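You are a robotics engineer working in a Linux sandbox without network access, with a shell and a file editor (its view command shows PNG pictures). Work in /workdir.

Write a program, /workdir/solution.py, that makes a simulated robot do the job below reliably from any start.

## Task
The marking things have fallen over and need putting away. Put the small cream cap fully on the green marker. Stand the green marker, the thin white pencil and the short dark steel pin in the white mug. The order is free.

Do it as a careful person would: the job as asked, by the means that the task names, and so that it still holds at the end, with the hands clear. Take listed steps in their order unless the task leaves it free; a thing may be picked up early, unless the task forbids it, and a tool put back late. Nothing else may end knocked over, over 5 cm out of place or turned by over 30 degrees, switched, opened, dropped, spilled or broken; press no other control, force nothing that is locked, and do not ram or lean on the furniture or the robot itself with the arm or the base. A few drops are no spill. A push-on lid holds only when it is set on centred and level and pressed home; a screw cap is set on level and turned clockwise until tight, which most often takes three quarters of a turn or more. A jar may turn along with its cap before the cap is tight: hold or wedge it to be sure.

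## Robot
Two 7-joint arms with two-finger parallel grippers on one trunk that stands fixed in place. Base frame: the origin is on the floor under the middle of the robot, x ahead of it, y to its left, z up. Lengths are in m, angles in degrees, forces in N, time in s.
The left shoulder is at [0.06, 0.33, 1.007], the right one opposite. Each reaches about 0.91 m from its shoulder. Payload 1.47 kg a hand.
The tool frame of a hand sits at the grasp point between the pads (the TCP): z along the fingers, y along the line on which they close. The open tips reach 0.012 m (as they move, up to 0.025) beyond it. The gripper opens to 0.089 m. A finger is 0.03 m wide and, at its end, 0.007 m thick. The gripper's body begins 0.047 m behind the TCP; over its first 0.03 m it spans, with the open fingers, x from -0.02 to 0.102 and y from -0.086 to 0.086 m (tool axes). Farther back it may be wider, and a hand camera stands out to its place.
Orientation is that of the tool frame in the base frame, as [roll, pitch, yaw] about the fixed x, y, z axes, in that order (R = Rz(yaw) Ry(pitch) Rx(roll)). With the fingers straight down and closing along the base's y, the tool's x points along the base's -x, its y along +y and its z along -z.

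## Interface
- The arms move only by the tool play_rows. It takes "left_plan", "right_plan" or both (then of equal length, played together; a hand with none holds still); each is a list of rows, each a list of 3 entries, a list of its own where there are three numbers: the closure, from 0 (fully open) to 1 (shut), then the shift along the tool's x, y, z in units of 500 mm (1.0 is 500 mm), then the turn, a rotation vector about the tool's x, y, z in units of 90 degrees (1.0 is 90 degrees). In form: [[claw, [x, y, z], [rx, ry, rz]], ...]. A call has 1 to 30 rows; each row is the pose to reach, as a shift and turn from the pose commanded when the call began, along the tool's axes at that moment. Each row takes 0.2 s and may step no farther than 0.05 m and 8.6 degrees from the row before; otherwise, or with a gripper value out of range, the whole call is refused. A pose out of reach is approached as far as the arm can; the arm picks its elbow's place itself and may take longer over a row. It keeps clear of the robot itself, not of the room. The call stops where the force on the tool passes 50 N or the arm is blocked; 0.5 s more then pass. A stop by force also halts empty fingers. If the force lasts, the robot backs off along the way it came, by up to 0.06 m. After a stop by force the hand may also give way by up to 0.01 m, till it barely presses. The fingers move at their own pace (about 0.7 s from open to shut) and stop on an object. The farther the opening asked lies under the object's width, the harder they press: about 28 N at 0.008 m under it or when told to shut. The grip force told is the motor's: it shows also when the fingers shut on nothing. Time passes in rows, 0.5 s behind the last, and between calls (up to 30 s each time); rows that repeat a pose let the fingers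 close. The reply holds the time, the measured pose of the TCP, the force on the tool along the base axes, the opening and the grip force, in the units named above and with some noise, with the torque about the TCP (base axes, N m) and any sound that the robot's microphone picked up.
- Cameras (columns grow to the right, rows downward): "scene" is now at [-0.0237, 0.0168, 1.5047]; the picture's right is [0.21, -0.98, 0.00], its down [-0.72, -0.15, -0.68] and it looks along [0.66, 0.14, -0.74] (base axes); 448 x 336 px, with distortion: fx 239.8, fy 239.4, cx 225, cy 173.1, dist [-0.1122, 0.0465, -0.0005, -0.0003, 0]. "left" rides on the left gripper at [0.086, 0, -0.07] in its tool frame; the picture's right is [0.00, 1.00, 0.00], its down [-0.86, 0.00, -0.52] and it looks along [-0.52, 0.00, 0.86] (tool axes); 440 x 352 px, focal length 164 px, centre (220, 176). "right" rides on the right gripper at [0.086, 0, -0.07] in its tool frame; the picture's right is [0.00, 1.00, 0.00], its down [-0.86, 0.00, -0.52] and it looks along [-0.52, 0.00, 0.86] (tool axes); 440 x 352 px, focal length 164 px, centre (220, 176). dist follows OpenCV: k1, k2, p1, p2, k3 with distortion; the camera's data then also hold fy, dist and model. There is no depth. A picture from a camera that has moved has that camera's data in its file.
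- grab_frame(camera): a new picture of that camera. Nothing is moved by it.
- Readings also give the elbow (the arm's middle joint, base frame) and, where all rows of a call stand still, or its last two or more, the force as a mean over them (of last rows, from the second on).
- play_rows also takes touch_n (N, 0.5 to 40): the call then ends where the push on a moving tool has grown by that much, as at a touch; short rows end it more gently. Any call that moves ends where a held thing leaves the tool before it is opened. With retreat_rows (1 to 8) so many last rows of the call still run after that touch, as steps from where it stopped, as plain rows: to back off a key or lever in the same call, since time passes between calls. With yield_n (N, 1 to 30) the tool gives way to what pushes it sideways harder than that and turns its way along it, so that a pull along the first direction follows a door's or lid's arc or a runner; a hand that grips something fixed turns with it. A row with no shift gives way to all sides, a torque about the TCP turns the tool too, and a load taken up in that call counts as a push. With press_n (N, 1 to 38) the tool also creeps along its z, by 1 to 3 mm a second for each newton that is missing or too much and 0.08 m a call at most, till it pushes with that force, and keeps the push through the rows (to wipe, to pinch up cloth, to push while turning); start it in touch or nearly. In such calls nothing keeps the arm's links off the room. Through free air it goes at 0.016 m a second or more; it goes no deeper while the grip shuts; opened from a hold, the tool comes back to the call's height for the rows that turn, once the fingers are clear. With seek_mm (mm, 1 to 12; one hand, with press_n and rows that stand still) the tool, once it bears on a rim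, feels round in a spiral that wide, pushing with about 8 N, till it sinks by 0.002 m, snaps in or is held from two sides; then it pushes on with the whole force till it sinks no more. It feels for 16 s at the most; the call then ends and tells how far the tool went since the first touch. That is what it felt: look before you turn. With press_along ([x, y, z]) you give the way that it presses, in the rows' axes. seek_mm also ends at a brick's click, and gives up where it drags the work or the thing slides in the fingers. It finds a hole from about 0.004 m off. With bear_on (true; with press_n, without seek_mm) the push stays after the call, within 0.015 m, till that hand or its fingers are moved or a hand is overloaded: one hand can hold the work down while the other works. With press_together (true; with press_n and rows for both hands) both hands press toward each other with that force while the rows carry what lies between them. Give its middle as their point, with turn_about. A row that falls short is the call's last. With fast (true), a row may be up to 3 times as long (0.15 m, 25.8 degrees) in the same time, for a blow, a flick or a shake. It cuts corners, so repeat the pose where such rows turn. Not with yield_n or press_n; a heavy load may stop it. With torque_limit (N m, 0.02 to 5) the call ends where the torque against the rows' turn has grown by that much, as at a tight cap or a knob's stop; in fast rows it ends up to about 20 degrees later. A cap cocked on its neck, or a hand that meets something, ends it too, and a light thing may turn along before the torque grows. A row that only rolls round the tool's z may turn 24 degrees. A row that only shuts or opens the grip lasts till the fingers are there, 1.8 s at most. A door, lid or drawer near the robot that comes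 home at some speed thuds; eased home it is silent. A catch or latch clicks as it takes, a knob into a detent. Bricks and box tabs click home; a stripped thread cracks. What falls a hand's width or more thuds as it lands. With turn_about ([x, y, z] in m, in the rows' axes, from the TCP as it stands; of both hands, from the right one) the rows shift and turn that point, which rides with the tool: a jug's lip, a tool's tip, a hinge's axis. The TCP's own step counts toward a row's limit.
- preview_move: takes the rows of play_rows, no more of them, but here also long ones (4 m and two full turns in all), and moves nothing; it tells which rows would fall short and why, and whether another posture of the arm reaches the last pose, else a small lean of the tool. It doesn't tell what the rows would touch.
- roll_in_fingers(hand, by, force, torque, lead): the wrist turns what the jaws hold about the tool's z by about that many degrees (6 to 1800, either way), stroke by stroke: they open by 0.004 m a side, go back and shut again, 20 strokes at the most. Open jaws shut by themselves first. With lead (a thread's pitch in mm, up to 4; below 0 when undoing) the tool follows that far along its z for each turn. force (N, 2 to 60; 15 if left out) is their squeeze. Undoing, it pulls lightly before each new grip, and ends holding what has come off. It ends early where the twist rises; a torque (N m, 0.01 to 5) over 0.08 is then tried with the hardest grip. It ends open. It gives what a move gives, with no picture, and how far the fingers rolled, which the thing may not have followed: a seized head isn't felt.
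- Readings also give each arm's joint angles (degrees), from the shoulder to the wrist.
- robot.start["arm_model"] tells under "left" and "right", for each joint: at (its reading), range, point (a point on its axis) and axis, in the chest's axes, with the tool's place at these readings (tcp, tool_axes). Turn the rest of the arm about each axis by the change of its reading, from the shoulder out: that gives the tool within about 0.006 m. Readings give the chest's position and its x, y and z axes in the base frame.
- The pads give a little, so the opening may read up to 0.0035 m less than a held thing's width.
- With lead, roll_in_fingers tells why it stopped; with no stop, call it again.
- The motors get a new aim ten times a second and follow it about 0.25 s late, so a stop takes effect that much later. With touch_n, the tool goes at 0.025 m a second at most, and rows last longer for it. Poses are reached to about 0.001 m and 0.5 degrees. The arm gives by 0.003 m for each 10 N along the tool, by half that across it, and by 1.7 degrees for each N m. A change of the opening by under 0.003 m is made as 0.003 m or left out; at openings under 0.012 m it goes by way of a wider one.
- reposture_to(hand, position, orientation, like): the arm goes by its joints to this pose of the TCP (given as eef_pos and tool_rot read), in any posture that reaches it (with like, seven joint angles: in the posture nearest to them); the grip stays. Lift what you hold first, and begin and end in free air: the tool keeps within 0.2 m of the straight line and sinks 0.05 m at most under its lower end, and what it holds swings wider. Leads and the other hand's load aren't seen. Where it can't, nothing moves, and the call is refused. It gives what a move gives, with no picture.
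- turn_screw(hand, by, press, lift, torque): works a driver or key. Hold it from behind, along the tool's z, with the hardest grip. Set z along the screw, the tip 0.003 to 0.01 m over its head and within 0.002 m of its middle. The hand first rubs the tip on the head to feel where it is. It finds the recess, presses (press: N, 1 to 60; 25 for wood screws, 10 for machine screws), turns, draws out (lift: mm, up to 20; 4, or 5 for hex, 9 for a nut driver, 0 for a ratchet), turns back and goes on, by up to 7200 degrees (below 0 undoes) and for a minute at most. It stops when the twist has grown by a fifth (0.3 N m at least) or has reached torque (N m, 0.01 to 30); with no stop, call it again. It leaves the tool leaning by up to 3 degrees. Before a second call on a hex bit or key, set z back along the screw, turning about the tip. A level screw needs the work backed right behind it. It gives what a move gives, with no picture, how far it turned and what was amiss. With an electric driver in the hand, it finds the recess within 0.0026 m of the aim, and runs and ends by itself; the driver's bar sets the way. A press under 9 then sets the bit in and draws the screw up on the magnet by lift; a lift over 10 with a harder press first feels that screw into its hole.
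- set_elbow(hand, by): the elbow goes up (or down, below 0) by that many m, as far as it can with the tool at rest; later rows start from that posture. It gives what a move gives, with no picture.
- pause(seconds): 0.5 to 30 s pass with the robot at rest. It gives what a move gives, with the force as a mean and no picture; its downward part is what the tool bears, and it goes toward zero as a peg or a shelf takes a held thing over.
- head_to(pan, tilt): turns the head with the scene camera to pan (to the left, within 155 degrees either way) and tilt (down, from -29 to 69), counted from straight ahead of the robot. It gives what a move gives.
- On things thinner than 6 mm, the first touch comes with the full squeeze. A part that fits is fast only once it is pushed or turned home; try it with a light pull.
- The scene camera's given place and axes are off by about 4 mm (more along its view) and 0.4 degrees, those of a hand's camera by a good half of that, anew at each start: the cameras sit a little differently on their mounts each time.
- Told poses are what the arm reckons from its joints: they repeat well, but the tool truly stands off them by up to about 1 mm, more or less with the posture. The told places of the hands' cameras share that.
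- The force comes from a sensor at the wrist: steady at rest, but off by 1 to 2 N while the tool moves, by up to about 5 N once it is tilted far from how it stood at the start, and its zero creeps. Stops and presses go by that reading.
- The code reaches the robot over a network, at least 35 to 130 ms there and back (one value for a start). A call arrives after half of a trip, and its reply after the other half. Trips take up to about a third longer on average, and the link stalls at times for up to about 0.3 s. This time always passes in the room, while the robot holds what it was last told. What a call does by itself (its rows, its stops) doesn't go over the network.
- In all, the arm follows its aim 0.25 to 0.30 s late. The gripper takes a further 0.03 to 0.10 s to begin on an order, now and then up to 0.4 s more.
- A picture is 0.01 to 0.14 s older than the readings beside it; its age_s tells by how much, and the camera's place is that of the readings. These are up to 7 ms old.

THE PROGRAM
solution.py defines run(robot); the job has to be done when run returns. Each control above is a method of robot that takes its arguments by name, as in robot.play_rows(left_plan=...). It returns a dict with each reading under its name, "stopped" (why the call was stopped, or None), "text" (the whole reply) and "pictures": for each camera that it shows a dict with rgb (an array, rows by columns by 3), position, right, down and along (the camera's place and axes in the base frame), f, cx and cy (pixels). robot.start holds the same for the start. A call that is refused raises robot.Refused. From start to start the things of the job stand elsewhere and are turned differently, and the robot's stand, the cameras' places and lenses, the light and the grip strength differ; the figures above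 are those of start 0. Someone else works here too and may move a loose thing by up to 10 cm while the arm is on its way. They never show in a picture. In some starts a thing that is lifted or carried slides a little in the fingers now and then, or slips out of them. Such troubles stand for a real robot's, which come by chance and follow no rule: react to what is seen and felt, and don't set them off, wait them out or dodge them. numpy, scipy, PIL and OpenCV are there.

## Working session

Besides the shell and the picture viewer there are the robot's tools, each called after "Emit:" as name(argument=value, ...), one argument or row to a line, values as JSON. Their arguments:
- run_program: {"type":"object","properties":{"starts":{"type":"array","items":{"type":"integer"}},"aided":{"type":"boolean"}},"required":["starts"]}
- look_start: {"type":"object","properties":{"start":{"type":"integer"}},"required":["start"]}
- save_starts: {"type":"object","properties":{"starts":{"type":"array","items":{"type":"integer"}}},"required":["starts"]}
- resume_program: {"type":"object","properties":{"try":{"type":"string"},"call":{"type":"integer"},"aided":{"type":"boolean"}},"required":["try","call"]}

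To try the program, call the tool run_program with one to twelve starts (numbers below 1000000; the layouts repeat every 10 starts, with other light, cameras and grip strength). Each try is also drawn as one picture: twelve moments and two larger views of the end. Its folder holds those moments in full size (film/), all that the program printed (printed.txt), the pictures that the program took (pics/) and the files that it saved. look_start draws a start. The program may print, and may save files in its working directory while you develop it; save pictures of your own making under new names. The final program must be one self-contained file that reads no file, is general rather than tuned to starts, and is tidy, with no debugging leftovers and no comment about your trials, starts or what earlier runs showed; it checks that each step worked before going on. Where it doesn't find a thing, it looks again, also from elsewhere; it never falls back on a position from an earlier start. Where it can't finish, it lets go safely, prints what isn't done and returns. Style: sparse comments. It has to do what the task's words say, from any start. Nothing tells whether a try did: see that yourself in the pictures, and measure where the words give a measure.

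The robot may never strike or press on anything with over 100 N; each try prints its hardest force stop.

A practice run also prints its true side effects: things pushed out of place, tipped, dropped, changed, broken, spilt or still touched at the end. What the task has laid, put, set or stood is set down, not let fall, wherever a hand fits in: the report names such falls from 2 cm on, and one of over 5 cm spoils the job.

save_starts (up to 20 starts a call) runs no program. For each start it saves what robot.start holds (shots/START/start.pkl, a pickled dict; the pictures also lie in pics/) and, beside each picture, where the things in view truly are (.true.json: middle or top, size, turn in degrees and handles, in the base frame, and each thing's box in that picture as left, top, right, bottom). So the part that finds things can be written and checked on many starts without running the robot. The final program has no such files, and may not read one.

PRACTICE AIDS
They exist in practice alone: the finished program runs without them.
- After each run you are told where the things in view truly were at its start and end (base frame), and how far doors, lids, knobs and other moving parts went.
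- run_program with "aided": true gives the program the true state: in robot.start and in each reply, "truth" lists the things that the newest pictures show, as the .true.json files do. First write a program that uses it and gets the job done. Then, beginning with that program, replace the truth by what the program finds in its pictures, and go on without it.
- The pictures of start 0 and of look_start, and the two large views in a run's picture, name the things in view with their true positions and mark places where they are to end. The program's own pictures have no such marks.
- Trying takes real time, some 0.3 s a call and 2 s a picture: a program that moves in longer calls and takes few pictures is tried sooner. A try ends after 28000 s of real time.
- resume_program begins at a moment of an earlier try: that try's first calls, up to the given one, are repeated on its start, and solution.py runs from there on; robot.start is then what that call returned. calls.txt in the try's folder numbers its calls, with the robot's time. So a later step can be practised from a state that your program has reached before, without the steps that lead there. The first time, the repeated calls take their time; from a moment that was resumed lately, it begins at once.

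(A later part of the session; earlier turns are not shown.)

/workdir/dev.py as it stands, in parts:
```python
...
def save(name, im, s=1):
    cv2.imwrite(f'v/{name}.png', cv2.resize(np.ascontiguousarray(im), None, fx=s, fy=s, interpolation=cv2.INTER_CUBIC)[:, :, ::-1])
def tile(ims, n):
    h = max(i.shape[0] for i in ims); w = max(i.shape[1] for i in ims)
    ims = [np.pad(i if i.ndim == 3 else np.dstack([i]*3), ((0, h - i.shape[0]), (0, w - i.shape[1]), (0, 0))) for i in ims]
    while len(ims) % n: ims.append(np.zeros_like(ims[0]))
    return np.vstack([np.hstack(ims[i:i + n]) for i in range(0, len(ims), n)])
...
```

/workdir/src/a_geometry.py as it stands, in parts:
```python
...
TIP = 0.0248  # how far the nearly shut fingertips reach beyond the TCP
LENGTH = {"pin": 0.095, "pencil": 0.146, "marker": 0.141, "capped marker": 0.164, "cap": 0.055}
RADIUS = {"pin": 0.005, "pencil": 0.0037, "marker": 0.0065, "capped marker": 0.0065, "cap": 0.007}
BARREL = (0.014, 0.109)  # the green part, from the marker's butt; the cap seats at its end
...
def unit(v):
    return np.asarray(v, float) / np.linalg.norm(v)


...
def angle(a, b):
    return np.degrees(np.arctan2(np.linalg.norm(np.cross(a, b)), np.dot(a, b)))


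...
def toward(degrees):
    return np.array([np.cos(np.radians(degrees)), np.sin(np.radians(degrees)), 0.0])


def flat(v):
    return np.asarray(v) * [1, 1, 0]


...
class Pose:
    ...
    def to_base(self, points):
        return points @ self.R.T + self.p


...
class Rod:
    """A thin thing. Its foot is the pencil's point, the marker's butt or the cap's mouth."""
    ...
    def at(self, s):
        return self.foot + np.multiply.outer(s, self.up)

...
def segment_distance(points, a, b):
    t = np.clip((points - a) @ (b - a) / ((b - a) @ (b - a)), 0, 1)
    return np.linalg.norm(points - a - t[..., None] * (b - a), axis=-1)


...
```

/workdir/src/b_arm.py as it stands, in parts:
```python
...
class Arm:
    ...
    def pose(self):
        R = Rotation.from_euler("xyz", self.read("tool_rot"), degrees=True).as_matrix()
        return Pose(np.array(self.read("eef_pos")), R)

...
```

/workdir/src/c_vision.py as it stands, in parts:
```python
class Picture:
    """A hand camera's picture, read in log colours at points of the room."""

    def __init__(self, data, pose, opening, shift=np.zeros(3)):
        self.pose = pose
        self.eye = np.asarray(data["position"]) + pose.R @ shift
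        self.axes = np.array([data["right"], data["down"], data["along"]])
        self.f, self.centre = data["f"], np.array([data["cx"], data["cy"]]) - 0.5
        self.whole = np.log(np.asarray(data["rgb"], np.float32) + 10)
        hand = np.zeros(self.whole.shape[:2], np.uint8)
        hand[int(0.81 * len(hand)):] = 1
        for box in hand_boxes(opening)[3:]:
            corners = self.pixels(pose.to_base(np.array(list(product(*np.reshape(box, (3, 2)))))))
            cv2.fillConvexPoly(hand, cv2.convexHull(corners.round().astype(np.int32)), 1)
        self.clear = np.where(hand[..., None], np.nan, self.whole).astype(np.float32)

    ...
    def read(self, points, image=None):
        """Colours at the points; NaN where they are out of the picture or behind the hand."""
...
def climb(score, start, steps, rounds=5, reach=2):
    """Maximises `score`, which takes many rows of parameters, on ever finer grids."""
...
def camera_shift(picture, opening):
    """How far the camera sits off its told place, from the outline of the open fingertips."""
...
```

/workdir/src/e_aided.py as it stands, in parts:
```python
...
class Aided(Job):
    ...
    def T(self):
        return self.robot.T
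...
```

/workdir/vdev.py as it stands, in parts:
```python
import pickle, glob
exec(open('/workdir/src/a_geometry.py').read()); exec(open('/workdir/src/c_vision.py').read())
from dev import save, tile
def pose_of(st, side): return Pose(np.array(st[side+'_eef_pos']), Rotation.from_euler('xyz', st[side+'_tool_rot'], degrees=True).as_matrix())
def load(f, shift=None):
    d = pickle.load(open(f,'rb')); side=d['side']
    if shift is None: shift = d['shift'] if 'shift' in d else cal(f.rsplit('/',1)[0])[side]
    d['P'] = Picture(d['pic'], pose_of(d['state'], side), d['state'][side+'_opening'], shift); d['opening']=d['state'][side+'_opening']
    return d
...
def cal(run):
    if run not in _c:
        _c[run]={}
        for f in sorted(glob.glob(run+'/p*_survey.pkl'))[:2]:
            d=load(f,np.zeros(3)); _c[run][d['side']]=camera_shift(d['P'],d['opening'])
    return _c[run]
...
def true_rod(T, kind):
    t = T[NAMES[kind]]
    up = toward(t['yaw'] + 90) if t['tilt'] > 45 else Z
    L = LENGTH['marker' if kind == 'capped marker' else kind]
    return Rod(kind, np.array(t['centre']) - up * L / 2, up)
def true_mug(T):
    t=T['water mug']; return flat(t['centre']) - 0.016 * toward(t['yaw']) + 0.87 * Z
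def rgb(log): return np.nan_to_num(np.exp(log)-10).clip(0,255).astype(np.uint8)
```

View /workdir/v/a.png

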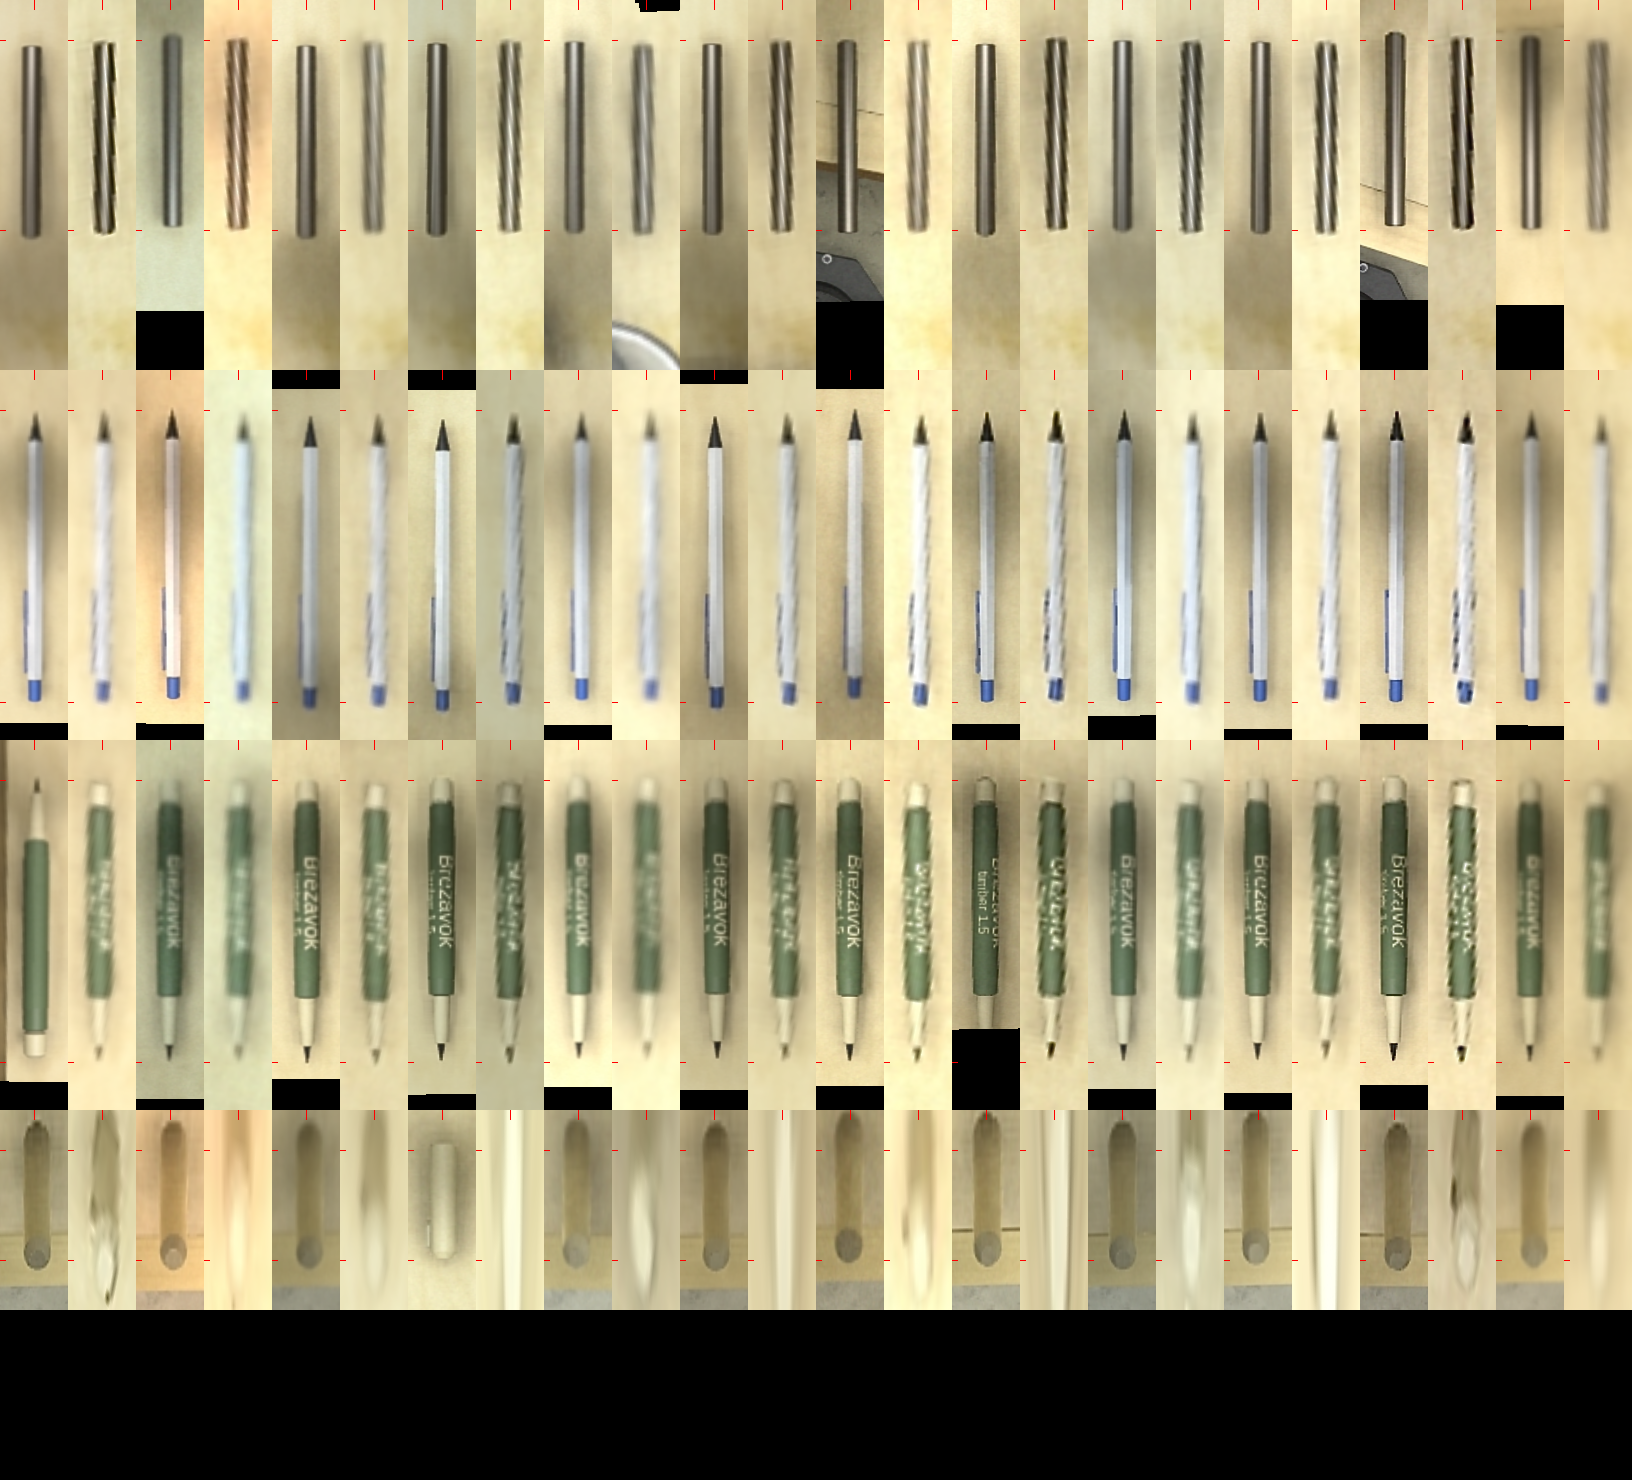

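```bash
cd /workdir && cat > t1.py <<'E'
from vdev import *
np.set_printoptions(precision=5,suppress=True,linewidth=200)
for r in (0,3,7):
    s=pickle.load(open(f'shots/{r}/start.pkl','rb'))
    for side in ('left','right'):
        p=s['pictures'][side]; T=pose_of(s,side)
        print(T.R.T@(p['position']-T.p), (np.array([p['right'],p['down'],p['along']])@T.R).ravel())
for f in sorted(glob.glob(f'runs/009_start3/p*.pkl')):
    d=pickle.load(open(f,'rb')); p=d['pic']; T=pose_of(d['state'],d['side'])
    print(f[-20:],1000*T.R.T@(p['position']-T.p), p['age_s'])
E
python t1.py
```

```text
[ 0.085  -0.0003 -0.0702] [-0.0004  1.      0.0005 -0.8559 -0.0001 -0.5171 -0.5171 -0.0007  0.8559]
[ 0.0851   0.00075 -0.0718 ] [-0.00025  1.       0.      -0.856   -0.00021 -0.5171  -0.5171  -0.0001   0.856  ]
[ 0.0855  -0.00027 -0.07   ] [-0.00165  1.      -0.00155 -0.8553  -0.0022  -0.5182  -0.5182   0.00049  0.8553 ]
[ 0.0852   0.00075 -0.0717 ] [-0.00165  1.      -0.0016  -0.85551 -0.00221 -0.5178  -0.5178   0.0005   0.8555 ]
[ 0.08578  0.00067 -0.07015] [-0.00106  1.00001 -0.00025 -0.85621 -0.00111 -0.51671 -0.51671 -0.00029  0.8562 ]
[ 0.0868 -0.     -0.0716] [-0.001   1.     -0.0005 -0.8556 -0.0011 -0.5176 -0.5176  0.      0.8556]
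tart3/p01_survey.pkl [ 86.22442   0.46604 -69.60705] 0.03
tart3/p02_survey.pkl [ 86.12803  -0.6452  -70.8112 ] 0.047
/p03_inspect_pin.pkl [ 85.80297  -0.7005  -69.8    ] 0.049
/p04_confirm_pin.pkl [ 85.27653  -0.54715 -69.84894] 0.044
start3/p05_watch.pkl [ 87.07387   0.09669 -69.8129 ] 0.032
start3/p06_watch.pkl [ 87.29039   0.3239  -69.69399] 0.053
7_inspect_pencil.pkl [ 85.00407   0.92772 -71.19612] 0.036
8_confirm_pencil.pkl [ 85.4       1.02404 -71.80635] 0.035
start3/p09_watch.pkl [ 86.00391  -0.07232 -69.57911] 0.034
start3/p10_watch.pkl [ 85.9577   -0.22964 -69.41585] 0.049
/p11_inspect_cap.pkl [ 86.29781   0.57384 -71.09837] 0.045
/p12_confirm_cap.pkl [ 86.4501    0.62479 -71.49769] 0.028
3_inspect_marker.pkl [ 86.29913   0.52376 -70.19919] 0.053
4_confirm_marker.pkl [ 86.53268   0.32905 -70.25473] 0.046
009_start3/p15_x.pkl [ 86.17855  -0.08109 -69.55617] 0.05
009_start3/p16_x.pkl [ 86.6189   -0.82379 -71.89407] 0.022
start3/p17_watch.pkl [ 86.01109  -0.15021 -69.73485] 0.029
start3/p18_watch.pkl [ 86.25854  -0.2331  -69.64116] 0.035
start3/p19_watch.pkl [ 86.20465  -0.24141 -69.16755] 0.052
start3/p20_final.pkl [ 85.95272  -0.11947 -69.27551] 0.041
```

```bash
cd /workdir && python - <<'E'
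s=open('src/c_vision.py').read()
s=s.replace('''    def __init__(self, data, pose, opening, shift=np.zeros(3)):
        self.pose = pose
        self.eye = np.asarray(data["position"]) + pose.R @ shift
        self.axes = np.array([data["right"], data["down"], data["along"]])
''','''    def __init__(self, data, opening, shift=np.zeros(3)):
        self.axes = np.array([data["right"], data["down"], data["along"]])
        R = self.axes.T @ CAMERA_AXES
        self.pose = pose = Pose(data["position"] - R @ CAMERA, R)
        self.eye = pose.to_base(CAMERA + shift)
''').replace('0.007','0.0074')
open('src/c_vision.py','w').write(s)
s=open('src/a_geometry.py').read()
s=s.replace('LENGTH = {','''CAMERA = np.array([0.086, 0, -0.07])
CAMERA_AXES = np.array([[0, 1, 0], [-0.8558, 0, -0.5173], [-0.5173, 0, 0.8558]])
LENGTH = {''',1)
open('src/a_geometry.py','w').write(s)
s=open('vdev.py').read()
s=s.replace("Picture(d['pic'], pose_of(d['state'], side), ","Picture(d['pic'], ")
open('vdev.py','w').write(s)
E
cat > t1.py <<'E'
from vdev import *
np.set_printoptions(precision=1,suppress=True,linewidth=200)
A=[]
for r in range(1,13):
    out={'left':[],'right':[]}
    s=pickle.load(open(f'shots/{r}/start.pkl','rb'))
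    for side in out: out[side].append(camera_shift(Picture(s['pictures'][side],s[side+'_opening']),s[side+'_opening'])*1000)
    for f in sorted(glob.glob(f'runs/009_start{r}/p*.pkl')):
        d=load(f,np.zeros(3))
        if d['opening']>0.085: out[d['side']].append(camera_shift(d['P'],d['opening'])*1000)
    print(r,*[f"{k} start {v[0]} survey {v[1]} med {np.median(v,0)} sd {np.std(v,0)}" for k,v in out.items()])
    A+=[np.median(v,0) for v in out.values()]
print(np.mean(A,0),np.std(A,0))
E
python t1.py
```

```text
1 left start [-2.5 -1.6  3.4] survey [-2.6 -1.7  3.4] med [-2.6 -1.6  3.4] sd [0.1 0.  0.1] right start [-1.3  0.   1. ] survey [-1.3  0.1  1. ] med [-1.3  0.1  1. ] sd [0. 0. 0.]
2 left start [ 2.7  1.1 -2.2] survey [ 2.4  1.  -2.3] med [ 2.4  1.  -2.3] sd [0.1 0.  0.1] right start [-1.  -1.5 -0.7] survey [-1.2 -1.6 -0.5] med [-1.1 -1.5 -0.6] sd [0.1 0.  0.1]
3 left start [-5.3  0.2  4.5] survey [-5.6  0.2  4.2] med [-5.6  0.2  4.1] sd [0.1 0.  0.1] right start [ 2.2 -0.1  0.9] survey [ 1.9 -0.1  0.8] med [ 2.1 -0.1  0.8] sd [0.1 0.  0.1]
4 left start [ 0.5  2.9 -3.5] survey [ 0.5  2.8 -3.5] med [ 0.5  2.8 -3.5] sd [0. 0. 0.] right start [1.3 1.6 1.6] survey [1.3 1.6 1.6] med [1.3 1.5 1.6] sd [0.1 0.  0.1]
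5 left start [-1.3 -0.9  2.9] survey [-1.2 -1.1  2.6] med [-1.3 -1.   2.7] sd [0.1 0.1 0.1] right start [-2.2 -0.8 -0.9] survey [-2.3 -0.8 -1.2] med [-2.3 -0.8 -1.1] sd [0.1 0.  0.1]
6 left start [ 1.5 -0.4 -0.3] survey [ 1.2 -0.3 -0.3] med [ 1.2 -0.3 -0.3] sd [0.7 0.5 0.8] right start [ 0.7 -1.  -0.7] survey [ 0.7 -1.  -0.8] med [ 0.7 -1.  -0.7] sd [0.1 0.  0.2]
7 left start [-1.4  3.2  1.8] survey [-1.5  3.1  1.6] med [-1.5  3.1  1.5] sd [0.1 0.  0.2] right start [-0.5  1.7  1. ] survey [-0.7  1.6  0.9] med [-0.5  1.6  0.9] sd [0.1 0.  0.1]
8 left start [-1.9 -1.1  1.7] survey [-1.9 -1.1  1.7] med [-1.8 -1.1  1.6] sd [0.3 0.1 0.2] right start [-2.8  0.5  2.4] survey [-2.8  0.5  2.4] med [-2.8  0.5  2.4] sd [0. 0. 0.]
9 left start [ 0.3  0.3 -0.2] survey [ 0.2  0.3 -0.1] med [ 0.2  0.3 -0.1] sd [0.8 0.3 0.9] right start [-2.8  1.3  5.5] survey [-2.9  1.3  5.5] med [-2.8  1.3  5.4] sd [0. 0. 0.]
10 left start [ 0.7 -1.3 -0.7] survey [ 0.7 -1.3 -0.7] med [ 0.6 -1.3 -0.7] sd [0.1 0.  0.1] right start [-0.1  3.8 -3.4] survey [-0.3  3.7 -3.2] med [-0.3  3.8 -3.5] sd [0.1 0.  0.1]
11 left start [-1.4  2.   2.7] survey [-1.6  2.   2.6] med [-1.4  2.   2.7] sd [0.1 0.1 0.4] right start [-0.4 -2.   3.5] survey [-0.5 -2.1  3. ] med [-0.3 -2.   3.5] sd [0.1 0.1 0.2]
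12 left start [ 2.8  0.4 -3.7] survey [ 2.6  0.4 -3.6] med [ 2.7  0.3 -3.7] sd [0.2 0.  0.1] right start [ 2.  -0.6  3.9] survey [ 1.8 -0.6  4. ] med [ 1.9 -0.7  3.9] sd [1.8 1.8 3.5]
[-0.5  0.3  0.8] [1.9 1.5 2.5]
```

```bash
cd /workdir && cat > t1.py <<'E'
from vdev import *
np.set_printoptions(precision=2,suppress=True,linewidth=200)
parts={'pin':[(0.005,0.09,0.005)],'pencil':[(0.008,0.014,0.002),(0.02,0.13,0.0037),(0.137,0.144,0.003)],'marker':[(0.002,0.01,0.0055),(0.016,0.035,0.0065),(0.04,0.085,0.0065),(0.112,0.13,0.0045),(0.134,0.138,0.0015)],'cap':[(0.005,0.04,0.0067)]}
F=np.array([[-1/3,-1/3,-1/3],[-.5,-.5,1],[-1,1,0]])
for kind in parts:
  for a,b,r in parts[kind]:
    for tag in ('inspect','survey'):
      V=[]
      for run in range(2,13):
        f=glob.glob(f'runs/009_start{run}/p*inspect_{kind}.pkl')[0] if tag=='inspect' else f'runs/009_start{run}/p01_survey.pkl'
        d=load(f); P=d['P']; rod=true_rod(d['truth'],kind)
        c=rod.at(np.linspace(a,b,10)); n=np.cross(rod.up,c-P.eye); n/=np.linalg.norm(n,axis=1)[:,None]
        ins=P.read(c[:,None]+n[:,None]*(r*np.array([-.7,-.35,0,.35,.7]))[:,None]).mean(1)
        out=P.read(c[:,None]+n[:,None]*((r+0.004)*np.array([-1,1]))[:,None]).mean(1)
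        V.append(np.nanmean(ins-out,0)@F.T)
      print(kind,a,tag,'dark blue green: mean',np.nanmean(V,0),'min',np.nanmin(V,0),'max',np.nanmax(V,0))
# rim
ims=[]
for run in range(1,13):
  for f in sorted(glob.glob(f'runs/009_start{run}/p*watch.pkl'))[:1]+sorted(glob.glob(f'runs/009_start{run}/p*final.pkl')):
    d=load(f); P=d['P']; m=true_mug(d['truth'])
    g=np.arange(-0.09,0.09,0.00085); pts=m+0.079*Z+g[:,None,None]*-X+g[None,:,None]*-Y
    im=rgb(P.read(pts)); 
    for a in range(0,360,30):
        q=0.0425*toward(a); im[int((0.09-q[0])/0.00085),int((0.09-q[1])/0.00085)]=255,0,0
    ims.append(im)
save('a',tile(ims,8))
E
python t1.py 2>&1 | grep -v -i warn
```

```text
  V.append(np.nanmean(ins-out,0)@F.T)
pin 0.005 inspect dark blue green: mean [ 0.52  0.04 -0.  ] min [ 0.34  0.02 -0.01] max [0.62 0.06 0.01]
pin 0.005 survey dark blue green: mean [ 0.48  0.02 -0.01] min [ 0.21 -0.08 -0.04] max [0.82 0.07 0.01]
pencil 0.008 inspect dark blue green: mean [0.89 0.06 0.01] min [ 0.43 -0.01 -0.02] max [1.38 0.12 0.04]
pencil 0.008 survey dark blue green: mean [ 0.68 -0.06 -0.01] min [ 0.19 -0.24 -0.05] max [1.39 0.03 0.01]
pencil 0.02 inspect dark blue green: mean [-0.16  0.25  0.07] min [-0.21  0.24  0.07] max [-0.12  0.26  0.08]
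pencil 0.02 survey dark blue green: mean [-0.06  0.19  0.05] min [-0.11  0.15  0.04] max [-0.03  0.22  0.06]
pencil 0.137 inspect dark blue green: mean [0.34 0.62 0.22] min [0.19 0.47 0.13] max [0.53 0.83 0.33]
pencil 0.137 survey dark blue green: mean [0.36 0.4  0.11] min [0.12 0.22 0.05] max [0.64 0.62 0.22]
marker 0.002 inspect dark blue green: mean [0.05 0.04 0.03] min [-0.    0.02  0.02] max [0.11 0.05 0.04]
marker 0.002 survey dark blue green: mean [0.01 0.04 0.03] min [-0.02  0.02  0.02] max [0.07 0.05 0.04]
marker 0.016 inspect dark blue green: mean [0.61 0.03 0.18] min [0.51 0.02 0.16] max [0.67 0.04 0.19]
marker 0.016 survey dark blue green: mean [0.54 0.   0.14] min [ 0.46 -0.02  0.12] max [0.6  0.02 0.16]
marker 0.04 inspect dark blue green: mean [0.3  0.04 0.12] min [ 0.2  -0.02  0.1 ] max [0.48 0.05 0.16]
marker 0.04 survey dark blue green: mean [0.34 0.02 0.1 ] min [ 0.27 -0.04  0.08] max [0.44 0.03 0.12]
marker 0.112 inspect dark blue green: mean [-0.01  0.03  0.02] min [-0.05  0.02  0.02] max [0.04 0.03 0.03]
marker 0.112 survey dark blue green: mean [0.   0.03 0.02] min [-0.03  0.02  0.01] max [0.03 0.04 0.04]
marker 0.134 inspect dark blue green: mean [ 0.7  -0.07 -0.02] min [ 0.37 -0.12 -0.08] max [ 1.01 -0.02 -0.  ]
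marker 0.134 survey dark blue green: mean [ 0.37 -0.08 -0.02] min [ 0.16 -0.22 -0.05] max [ 0.82 -0.02 -0.01]
cap 0.005 inspect dark blue green: mean [ 0.18 -0.13 -0.03] min [-0.14 -0.17 -0.04] max [0.25 0.03 0.02]
cap 0.005 survey dark blue green: mean [ 0.39 -0.15 -0.05] min [ 0.36 -0.19 -0.07] max [ 0.43 -0.13 -0.03]
```

View /workdir/v/a.png

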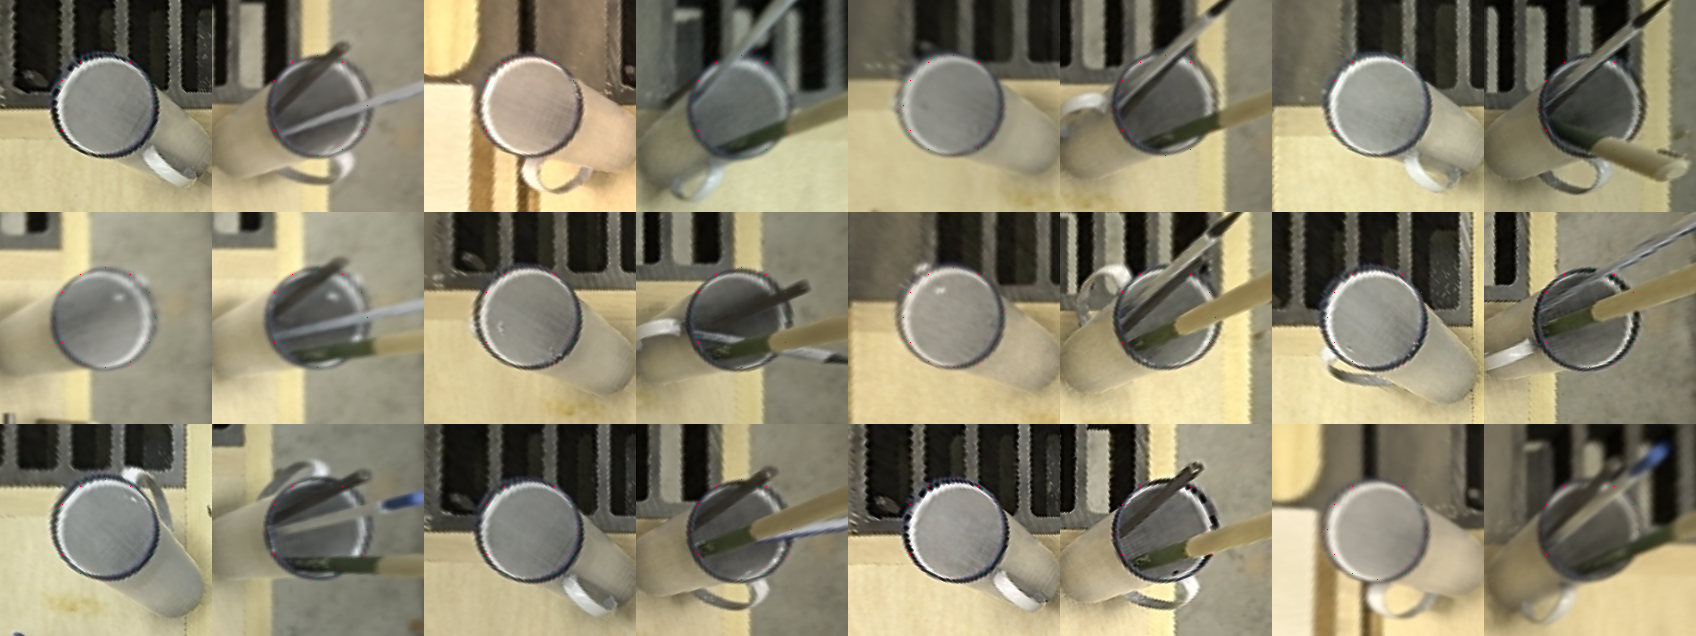

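```bash
cd /workdir && cat >> src/c_vision.py <<'E'


# Colours are compared as (darker, bluer, greener) than what lies beside a thing.
TINTS = np.array([[-1 / 3, -1 / 3, -1 / 3], [-1.5, -1.5, 3], [-5, 5, 0]], np.float32)
DARK, WHITE, BLUE, GREEN = (0.5, 0.06, 0), (-0.1, 0.62, 0.3), (0.35, 1.4, 0.75), (0.5, 0.06, 0.72)
SHADED_CREAM, LIT_CREAM, RIM = (0.26, -0.38, -0.17), (-0.17, 0.1, 0.08), (0.45, 0.25, 0.03)
# What shows of each thing when it lies: (from, to, radius, colour), measured from its foot.
PARTS = {"pin": [(0, 0.095, 0.005, DARK)],
         "pencil": [(0.015, 0.135, 0.0037, WHITE), (0.005, 0.015, 0.002, DARK), (0.135, 0.146, 0.003, BLUE)],
         "marker": [(*BARREL, 0.0065, GREEN), (0.134, 0.139, 0.0014, DARK)],
         "capped marker": [(*BARREL, 0.0065, GREEN), (0.111, 0.162, 0.0048, LIT_CREAM)],
         "cap": [(0.002, 0.053, 0.0048, LIT_CREAM)]}
SEARCH = np.array([[0.26, 0.86], [-0.42, 0.46]])  # what the hands can reach on a table


def known_mean(values, axis):
    known = ~np.isnan(values)
    count = known.sum(axis)
    return np.where(count > 0, np.where(known, values, 0).sum(axis) / np.maximum(count, 1), np.nan)


def cross_section(picture, centres, ways, radius, image=None):
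    """The colour of a round bar through these points, and the colours to its two sides."""
    sight = centres - picture.eye
    across = np.cross(ways, sight)
    across /= np.linalg.norm(across, axis=-1, keepdims=True) + 1e-9
    beside = radius + 0.001 + np.linalg.norm(sight, axis=-1, keepdims=True) / picture.f
    inner = sum(picture.read(centres + k * radius * across, image) for k in (-0.65, 0, 0.65)) / 3
    return inner, [picture.read(centres + k * beside * across, image) for k in (-1, 1)]


def likeness(contrast, colour):
    tint, size = contrast @ TINTS.T, np.linalg.norm(colour)
    along = tint @ np.float32(colour / size)
    off = np.sqrt(np.maximum((tint * tint).sum(-1) - along * along, 0))
    return np.tanh(np.maximum(along - 0.7 * off, 0) / (0.6 * size))


def evidence(pictures, centres, ways, radius, colour):
    """0 to 1 for each point: how much a bar of that colour shows there. NaN where no picture sees it."""
    found = []
    for picture in pictures:
        inner, sides = cross_section(picture, centres, ways, radius)
        a, b = (likeness(inner - side, colour) for side in sides)
        found.append(0.8 * np.minimum(a, b) + 0.2 * np.maximum(a, b))
    return known_mean(np.array(found), 0)


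def average(found, unseen=0.35):
    return np.where(np.isnan(found), unseen, found).mean(-1)


def grid(height, step, window=SEARCH):
    x, y = np.meshgrid(*(np.arange(a, b, step) for a, b in window), indexing="ij")
    return np.dstack([x, y, np.full_like(x, height)])


def around(point, reach):
    return np.add.outer(point[:2], [-reach, reach])


def peaks(scores, count, apart):
    tops = np.argwhere((scores == ndimage.maximum_filter(scores, apart)) & (scores > 0.1))
    return [tuple(k) for k in tops[np.argsort(-scores[tuple(tops.T)])[:count]]]


def table_height(pictures, low, high):
    """The height at which two views agree best."""
    details = [p.clear - cv2.GaussianBlur(p.whole, (0, 0), 5) for p in pictures]

    def agreement(height):
        a, b = (p.read(grid(height, 0.004), image).mean(-1).clip(-0.2, 0.2) for p, image in zip(pictures, details))
        both = ~np.isnan(a + b)
        return np.corrcoef(a[both], b[both])[0, 1] if both.sum() > 2000 else -1

    heights = np.arange(low, high, 0.004)
    best = heights[np.argmax([agreement(h) for h in heights])]
    return climb(lambda rows: np.array([agreement(h) for h, in rows]), [best], [0.002], 3)[0][0]


def lying_score(pictures, kind, feet, ups):
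    feet, ups = feet[:, None], ups[:, None]
    total = weight = 0
    for a, b, radius, colour in PARTS[kind]:
        s = np.linspace(a, b, 2 + int((b - a) / 0.002))[:, None]
        share = np.sqrt(b - a)
        total, weight = total + share * average(evidence(pictures, feet + s * ups, ups, radius, colour)), weight + share
    a, b, radius, colour = PARTS[kind][0]
    beyond = [average(evidence(pictures, feet + s[:, None] * ups, ups, radius, colour), 0)
              for s in (a - np.linspace(0.005, 0.014, 4), b + np.linspace(0.013, 0.022, 4))]
    return total / weight - 0.5 * np.maximum(*beyond)


def fit_lying(pictures, rod, slack=0.004):
    """The best match near `rod`, and its score."""
    half = LENGTH[rod.kind] / 2
    middle, side = rod.middle, np.cross(Z, rod.up)

    def place(rows):
        ups = rod.up * np.cos(rows[:, 2:]) + side * np.sin(rows[:, 2:])
        return middle + rows[:, :1] * rod.up + rows[:, 1:2] * side - half * ups, ups

    def score(rows):
        return lying_score(pictures, rod.kind, *place(rows))

    rows = np.array(list(product(np.arange(-slack, slack + 0.001, 0.004), (-0.002, 0, 0.002), (-0.05, 0, 0.05))))
    best, top = climb(score, rows[np.argmax(score(rows))], [0.002, 0.0012, 0.025], 4)
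    return top, Rod(rod.kind, *(v[0] for v in place(best[None])))


def find_lying(pictures, kind, table, allowed, window=SEARCH):
    a, b, radius, colour = PARTS[kind][0]
    step = 0.002
    points = grid(table + RADIUS[kind], step, window)
    inside, yaws, maps = allowed(points), np.arange(0, 180, 7.5), []
    n = int(min(b - a, 0.07) / step / 2)
    for k, yaw in enumerate(yaws):
        if k % 3 == 0:
            found = np.zeros(inside.shape, np.float32)
            found[inside] = np.nan_to_num(evidence(pictures, points[inside], toward(yaw + 7.5), radius, colour))
        offsets = np.dstack(np.meshgrid(*[np.arange(-n, n + 1.0)] * 2, indexing="ij"))
        line = np.maximum(1 - segment_distance(offsets, -n * toward(yaw)[:2], n * toward(yaw)[:2]), 0)
        maps.append(cv2.filter2D(found, -1, line / line.sum(), borderType=cv2.BORDER_CONSTANT))
    fits = [(0, None)]
    for k in peaks(np.max(maps, 0), 4, 15):
        way = toward(yaws[np.argmax(maps, 0)[k]])
        for up in (way, -way)[:len(PARTS[kind])]:
            fits.append(fit_lying(pictures, Rod(kind, points[k] - (a + b) / 2 * up, up), 0.032))
    return max(fits, key=lambda fit: fit[0])


def search(score, height, allowed, window):
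    """The best place on a level for something round."""
    points = grid(height, 0.003, window)
    inside = allowed(points)
    scores = np.zeros(inside.shape)
    scores[inside] = score(points[inside])
    fits = [climb(score, points[k], [0.0015, 0.0015, 0], 4) for k in peaks(scores, 3, 9)]
    return max(fits, key=lambda fit: fit[1], default=(None, 0))


def find_standing_cap(pictures, table, allowed, window=SEARCH):
    def score(feet):
        found = []
        for picture in pictures:
            sight = feet - picture.eye
            steep = np.abs(sight[:, 2]) / (np.linalg.norm(sight[:, :2], axis=1) + 1e-6)
            ends = (0.0068 * steep + 0.004)[:, None] * [-1, -1.4, 1, 1.4] + [0, 0, 0.055, 0.055]
            side, ends = (evidence([picture], feet[:, None] + h[..., None] * Z, Z, 0.0068, SHADED_CREAM)
                          for h in (np.linspace(0, 0.04, 9), ends))
            seen = average(side) - 0.6 * np.maximum(average(ends[:, :2], 0), average(ends[:, 2:], 0))
            found.append(np.where((steep < 3.2) & ~np.isnan(side).all(1), seen, np.nan))
        return np.nan_to_num(known_mean(np.array(found), 0))

    foot, top = search(score, table, allowed, window)
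    return top, Rod("cap", foot, Z)


def find_mug(pictures, table, allowed, window=SEARCH):
    ring = np.array([toward(a) for a in range(0, 360, 10)])

    def score(centres):
        rim = centres[:, None] + 0.0415 * ring + 0.079 * Z
        return average(evidence(pictures, rim, np.cross(Z, ring), 0.0017, RIM), 0.2)

    centre, top = search(score, table, allowed, window)
    return top, centre
E
cat > t2.py <<'E'
from vdev import *
import time, sys
np.set_printoptions(precision=1,suppress=True,linewidth=200)
ALL=lambda p: np.ones(p.shape[:-1],bool)
def err(rod,T,kind):
    if rod is None or rod.foot is None: return 'none'
    t=true_rod(T,kind); d=(rod.middle-t.middle)*1000
    if t.upright: return f'{d[0]:.1f},{d[1]:.1f}'
    return f'{d@t.up:.1f},{d@np.cross(Z,t.up):.1f},{angle(rod.up,t.up):.0f}'
if __name__=='__main__':
  for r in range(1,13):
    t0=time.time()
    s=pickle.load(open(f'shots/{r}/start.pkl','rb')); run=f'runs/009_start{r}'
    S=[Picture(s['pictures'][k],s[k+'_opening'],cal(run)[k]) for k in ('left','right')]
    ds=[load(f) for f in sorted(glob.glob(run+'/p*_survey.pkl'))]; P=[d['P'] for d in ds]; T=ds[1]['truth']
    h0=table_height(S,0.6,1.1); h1=table_height(P,h0-0.02,h0+0.02)
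    out=f'{r} h {h0:.4f} {h1:.4f} '
    for kind in ('pin','pencil','marker'):
        sc,rod=find_lying(P,kind,0.87,ALL); out+=f'| {kind} {sc:.2f} {err(rod,T,kind)} '
    sc,rod=find_standing_cap(P+S,0.87,ALL); out+=f'| cap {sc:.2f} {err(rod,T,"cap")} '
    sc,m=find_mug(P+S,0.87,ALL); out+=f'| mug {sc:.2f} {(m-true_mug(T))[:2]*1000} '
    print(out,f'{time.time()-t0:.1f}s')
E
python t2.py
```

```text
1 h 0.8665 0.8795 | pin 0.85 2.3,0.8,0 | pencil 0.54 2.5,1.3,0 | marker 0.57 -1.0,-0.5,1 | cap 0.93 0.3,-0.6 | mug 0.33 [ 1.8 -1.7]  11.0s
2 h 0.8765 0.8715 | pin 0.63 -0.5,2.0,0 | pencil 0.74 1.3,1.2,0 | marker 0.63 -1.2,0.1,0 | cap 0.89 -0.7,2.1 | mug 0.20 [141.3 319.7]  10.9s
3 h 0.8715 0.8730 | pin 0.84 2.8,1.1,0 | pencil 0.78 3.8,1.6,0 | marker 0.74 1.0,0.9,1 | cap 0.93 2.3,0.9 | mug 0.20 [ 135.8 -453.7]  10.9s
4 h 0.8730 0.8690 | pin 0.90 1.5,0.0,0 | pencil 0.77 2.8,-0.1,1 | marker 0.73 0.0,-0.8,0 | cap 0.94 -0.9,-0.4 | mug 0.23 [-1.7 -0.3]  10.8s
5 h 0.8735 0.8635 | pin 0.57 -79.5,294.6,4 | pencil 0.59 2.3,-0.1,0 | marker 0.58 -1.0,-2.2,1 | cap 0.82 -1.4,2.4 | mug 0.20 [ 172.7 -370.9]  11.1s
6 h 0.8695 0.8695 | pin 0.85 1.8,1.4,0 | pencil 0.80 2.3,1.2,0 | marker 0.69 -1.2,0.3,1 | cap 0.94 1.3,0.7 | mug 0.24 [-0.1  3.2]  10.8s
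7 h 0.8700 0.8720 | pin 0.83 -0.2,1.3,0 | pencil 0.75 3.3,1.5,0 | marker 0.66 -1.0,0.6,1 | cap 0.86 -1.2,0.5 | mug 0.20 [ 54.2 453.1]  11.4s
8 h 0.8715 0.8760 | pin 0.88 -1.0,0.8,0 | pencil 0.60 0.8,1.3,0 | marker 0.63 -4.0,0.3,0 | cap 0.95 0.0,3.1 | mug 0.31 [-2.6  4.9]  11.4s
9 h 0.8735 0.8735 | pin 0.91 0.5,0.6,0 | pencil 0.78 1.8,0.3,1 | marker 0.75 -0.2,-0.2,1 | cap 0.86 -1.3,1.2 | mug 0.36 [0.5 0.3]  11.0s
10 h 0.8680 0.8655 | pin 0.78 -0.2,1.9,0 | pencil 0.75 0.8,1.6,1 | marker 0.69 -2.0,1.2,1 | cap 0.87 -1.7,2.4 | mug 0.29 [-3.6 -1.2]  11.2s
11 h 0.8775 0.8685 | pin 0.85 0.0,0.5,0 | pencil 0.77 1.3,0.7,0 | marker 0.76 -4.5,-0.4,0 | cap 0.79 -0.1,1.1 | mug 0.33 [4.6 0. ]  11.2s
12 h 0.8680 0.8755 | pin 0.77 0.5,2.0,0 | pencil 0.69 2.3,1.5,0 | marker 0.64 -0.7,0.1,1 | cap 0.89 0.6,2.1 | mug 0.21 [143.7 348. ]  10.8s
```

```bash
cd /workdir && python - <<'E'
s=open('src/c_vision.py').read()
s=s.replace('def evidence(pictures, centres, ways, radius, colour):','def evidence(pictures, centres, ways, radius, colour, one_sided=0.2):')
s=s.replace('0.8 * np.minimum(a, b) + 0.2 * np.maximum(a, b)','np.minimum(a, b) + one_sided * np.abs(a - b)')
s=s.replace('0.0017, RIM), 0.2)','0.0017, RIM, 0.5), 0.2)')
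open('src/c_vision.py','w').write(s)
E
cat > t3.py <<'E'
from t2 import *
for r in range(1,13):
    run=f'runs/009_start{r}'; out=f'{r} '
    for f in sorted(glob.glob(run+'/p*.pkl')):
        tag=f.split('/')[-1][4:-4]; d=load(f); P=[d['P']]; T=d['truth']
        if tag.startswith(('inspect','confirm')):
            kind=tag[8:]; t=true_rod(T,kind); w=around(t.middle,0.12)
            sc,rod=find_standing_cap(P,0.87,ALL,w) if t.upright else find_lying(P,kind,0.87,ALL,w)
            out+=f'| {tag[0]}{d["side"][0]} {kind} {sc:.2f} {err(rod,T,kind)} '
    print(out)
for r in range(1,13):
    run=f'runs/009_start{r}'; out=f'{r} '
    for f in sorted(glob.glob(run+'/p*.pkl')):
        tag=f.split('/')[-1][4:-4]; d=load(f); P=[d['P']]; T=d['truth']
        if tag in('watch','final','survey'):
            m0=true_mug(T); sc,m=find_mug(P,0.87,ALL,around(m0,0.15)); v=unit(flat(m0-P[0].eye)); e=(m-m0)*1000
            out+=f'| {tag[0]}{d["side"][0]} {sc:.2f} {e@v:.1f},{e@np.cross(Z,v):.1f} '
    print(out)
E
python t3.py
```

```text
1 | il pin 0.90 2.3,-0.7,1 | cl pin 0.73 0.0,-1.4,0 | il pencil 0.88 0.0,-0.6,1 | cl pencil 0.85 1.5,-0.1,1 | ir cap 0.94 0.8,3.6 | cr cap 0.90 -0.4,0.8 | il marker 0.77 -0.7,-0.3,1 | cl marker 0.69 1.2,2.0,180 | il marker 0.81 -0.5,-0.8,179 | cl marker 0.80 -1.8,-0.0,179 
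2 | il pin 0.90 1.8,-0.1,0 | cl pin 0.66 0.0,-0.4,0 | il pin 0.92 -2.0,0.1,180 | cl pin 0.66 0.2,0.7,180 | ir pencil 0.88 0.3,1.3,0 | cr pencil 0.83 0.5,0.8,0 | ir cap 0.92 0.6,0.6 | cr cap 0.92 0.8,3.8 | il marker 0.74 -1.0,0.0,0 | cl marker 0.79 -1.2,0.0,0 
3 | il pin 0.92 2.3,0.0,1 | cl pin 0.77 0.3,-0.4,0 | ir pencil 0.85 3.8,0.6,1 | cr pencil 0.76 7.0,0.8,1 | ir cap 0.86 0.2,2.4 | cr cap 0.81 0.4,3.4 | il marker 0.78 -0.2,1.1,1 | cl marker 0.78 -0.7,1.1,1 
4 | il pin 0.92 1.8,-1.5,1 | cl pin 0.82 0.3,-2.0,0 | ir pencil 0.86 4.5,0.2,1 | cr pencil 0.75 7.8,0.2,1 | ir cap 0.94 -1.2,-0.0,2 | cr cap 0.75 -0.0,0.3,1 | il marker 0.83 -1.7,-0.6,1 | cl marker 0.84 -2.0,-0.9,1 
5 | ir pin 0.92 0.0,-0.9,0 | cr pin 0.72 -0.2,-1.1,0 | il pencil 0.86 -1.0,0.8,0 | cl pencil 0.81 0.5,1.1,0 | ir cap 0.73 0.6,4.7 | cr cap 0.84 114.2,22.5 | il marker 0.76 -3.2,0.3,1 | cl marker 0.78 -3.2,0.8,1 
6 | il pin 0.94 1.0,-0.7,0 | cl pin 0.79 0.3,-0.7,0 | il pencil 0.88 1.0,1.3,0 | cl pencil 0.89 1.0,0.6,0 | ir pencil 0.87 4.0,-0.1,0 | cr pencil 0.82 5.8,0.0,0 | ir cap 0.92 -0.2,2.6 | cr cap 0.88 0.8,2.8 | il marker 0.80 -2.5,1.6,0 | cl marker 0.83 -2.5,0.6,0 
7 | il pin 0.92 -1.0,0.3,0 | cl pin 0.73 3.9,3.3,179 | il pin 0.86 0.5,0.0,180 | cl pin 0.74 0.3,-1.1,180 | il pin 0.57 -33.2,-0.6,180 | cl pin 0.62 -12.5,-0.6,178 | il pin 0.54 -26.5,-0.4,179 | cl pin 0.60 -10.2,-0.3,179 | ir pencil 0.85 0.8,0.9,0 | cr pencil 0.78 3.0,1.1,1 | ir cap 0.89 -1.3,3.8 | cr cap 0.86 -1.5,2.8 | il marker 0.82 -2.2,1.3,0 | cl marker 0.82 -3.0,0.8,0 
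8 | il pin 0.91 2.3,0.2,1 | cl pin 0.74 0.8,-0.4,0 | il pencil 0.90 -0.7,-0.6,0 | cl pencil 0.87 1.5,0.0,0 | ir cap 0.94 -0.7,1.9 | cr cap 0.90 0.6,5.4 | il marker 0.82 -2.0,-0.4,1 | cl marker 0.86 -30.0,-6.0,1 | il marker 0.78 -2.5,-2.0,0 | cl marker 0.84 -2.2,0.6,0 
9 | il pin 0.95 0.8,0.5,0 | cl pin 0.79 -0.7,0.2,0 | ir pencil 0.90 0.5,-0.4,0 | cr pencil 0.85 0.0,-0.1,1 | ir cap 0.88 1.1,3.2 | cr cap 0.86 -2.4,3.4 | il marker 0.80 -1.7,0.8,0 | cl marker 0.82 -2.5,1.4,1 
10 | il pin 0.93 1.8,0.3,0 | cl pin 0.78 0.5,-0.6,0 | il pencil 0.89 -1.5,1.6,1 | cl pencil 0.85 0.5,1.3,1 | ir cap 0.93 -1.7,2.8 | cr cap 0.92 -1.7,0.9 | il marker 0.80 -2.5,1.3,1 | cl marker 0.84 -3.2,0.6,1 
11 | il pin 0.93 3.3,0.0,1 | cl pin 0.80 1.3,-1.4,1 | il pin 0.90 -2.5,-0.1,179 | cl pin 0.80 -0.7,-0.7,180 | il pencil 0.91 -0.5,-0.4,1 | cl pencil 0.87 1.5,0.2,1 | ir cap 0.90 0.8,3.8 | cr cap 0.92 1.1,1.3 | il marker 0.85 -2.2,-0.1,1 | cl marker 0.84 -2.2,-0.1,1 
12 | il pin 0.91 2.0,0.3,0 | cl pin 0.73 0.5,0.3,0 | ir pin 0.91 -1.4,1.9,0 | cr pin 0.95 -5.4,1.6,0 | ir pencil 0.86 -0.2,1.6,1 | cr pencil 0.77 -0.5,1.4,0 | ir cap 0.92 0.0,2.1 | cr cap 0.91 -0.4,2.3 | il marker 0.71 -0.2,0.3,1 | cl marker 0.76 -1.0,0.5,0 
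1 | sl 0.20 12.6,123.2 | sr 0.20 82.9,-28.2 | wr 0.55 1.4,-0.5 | wr 0.58 1.1,-0.4 | wr 0.46 1.2,0.3 | wr 0.44 2.2,0.0 | wl 0.33 1.7,-2.1 | fl 0.34 1.9,-2.0 
2 | sl 0.33 -3.2,-1.1 | sr 0.22 -7.1,1.7 | wr 0.42 0.6,-0.4 | wr 0.35 0.7,-1.3 | wl 0.37 57.6,125.3 | wl 0.42 54.6,119.0 | wl 0.39 108.6,-7.3 | wl 0.39 154.1,61.2 | wl 0.39 57.9,126.5 | fl 0.36 57.6,128.3 
3 | sl 0.20 89.1,30.4 | sr 0.20 42.8,-97.2 | wr 0.33 3.4,-1.0 | wr 0.37 3.9,-0.6 | wl 0.42 -2.9,3.9 | wl 0.41 -2.6,4.1 | wl 0.38 0.1,3.2 | wl 0.39 -0.1,3.1 | wl 0.39 -0.3,4.0 | fl 0.40 -0.1,4.0 
4 | sl 0.43 -1.5,-2.4 | sr 0.42 -2.4,-1.1 | wr 0.45 1.2,-1.1 | wr 0.46 1.5,-0.9 | wl 0.41 0.7,-1.0 | wl 0.41 1.3,-1.6 | wl 0.42 1.2,-2.6 | wl 0.43 1.2,0.6 | wl 0.39 2.7,1.1 | fl 0.37 3.5,1.7 
5 | sl 0.46 -2.7,-1.1 | sr 0.35 -0.6,-2.5 | wl 0.35 -1.6,-0.7 | wl 0.38 -1.4,-0.5 | wr 0.37 1.9,-0.5 | wr 0.47 1.3,-1.0 | wl 0.33 0.3,-1.5 | wl 0.36 1.1,-0.9 | wl 0.32 0.1,0.2 | fl 0.32 0.4,0.1 
6 | sl 0.49 -3.4,2.0 | sr 0.48 -0.3,2.2 | wr 0.45 2.1,-0.2 | wr 0.45 2.3,-0.6 | wl 0.45 -3.1,-0.8 | wl 0.45 -1.9,-0.2 | wl 0.42 -2.3,0.3 | wl 0.41 -2.7,0.7 | wl 0.40 -2.9,0.4 | fl 0.41 -2.8,0.5 
7 | sl 0.20 41.8,-155.5 | sr 0.20 81.1,-41.0 | wr 0.36 2.7,1.2 | wr 0.36 3.4,0.8 | wr 0.39 2.7,-0.3 | wl 0.35 1.3,1.4 | wl 0.38 1.3,1.4 | wl 0.37 0.5,0.6 | wl 0.35 1.4,0.9 | wl 0.33 0.1,1.7 | fl 0.34 0.6,1.8 
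8 | sl 0.34 -5.3,-2.5 | sr 0.52 -3.0,3.6 | wr 0.51 3.3,2.8 | wr 0.44 3.6,3.0 | wr 0.45 3.0,3.5 | wr 0.44 4.0,2.8 | wl 0.58 -2.0,-0.7 | wl 0.53 -2.8,-0.6 | wl 0.63 -4.9,-1.1 | fl 0.61 -3.9,-0.3 
9 | sl 0.47 -1.8,-0.6 | sr 0.48 2.5,-0.3 | wr 0.57 1.9,-1.3 | wr 0.56 1.9,-1.3 | wl 0.33 -91.0,154.9 | wl 0.31 -85.0,159.8 | wl 0.42 1.6,-0.4 | wl 0.39 0.8,-0.6 | wl 0.44 0.7,-0.5 | wl 0.31 1.1,0.9 | fl 0.33 1.5,1.6 
10 | sl 0.39 -6.4,-2.4 | sr 0.49 -3.7,-0.0 | wr 0.46 0.8,0.5 | wr 0.49 0.9,0.3 | wr 0.37 2.0,2.1 | wr 0.38 1.3,1.7 | wl 0.46 -1.9,-0.3 | wl 0.44 -1.6,-1.6 | wl 0.42 -1.3,-1.1 | fl 0.42 -1.5,-1.6 
11 | sl 0.20 -9.2,157.7 | sr 0.20 83.3,-27.3 | wr 0.70 -1.1,-0.7 | wr 0.70 -0.9,-0.3 | wr 0.67 -1.0,0.2 | wr 0.57 -0.9,1.0 | wr 0.54 -1.7,-0.4 | wl 0.60 -0.7,-0.1 | wl 0.50 -0.3,-1.3 | wl 0.55 -1.2,-1.1 | fl 0.55 -0.8,1.3 
12 | sl 0.32 -1.8,-0.4 | sr 0.21 -3.4,5.0 | wr 0.31 1.5,0.2 | wl 0.32 0.3,0.7 | wl 0.34 0.9,0.3 | wl 0.32 57.1,119.7 | wl 0.32 1.5,-0.8 | wl 0.31 99.3,-28.7 | wl 0.32 52.5,118.4 | wl 0.33 0.8,2.9 | fl 0.33 1.4,2.4 
```

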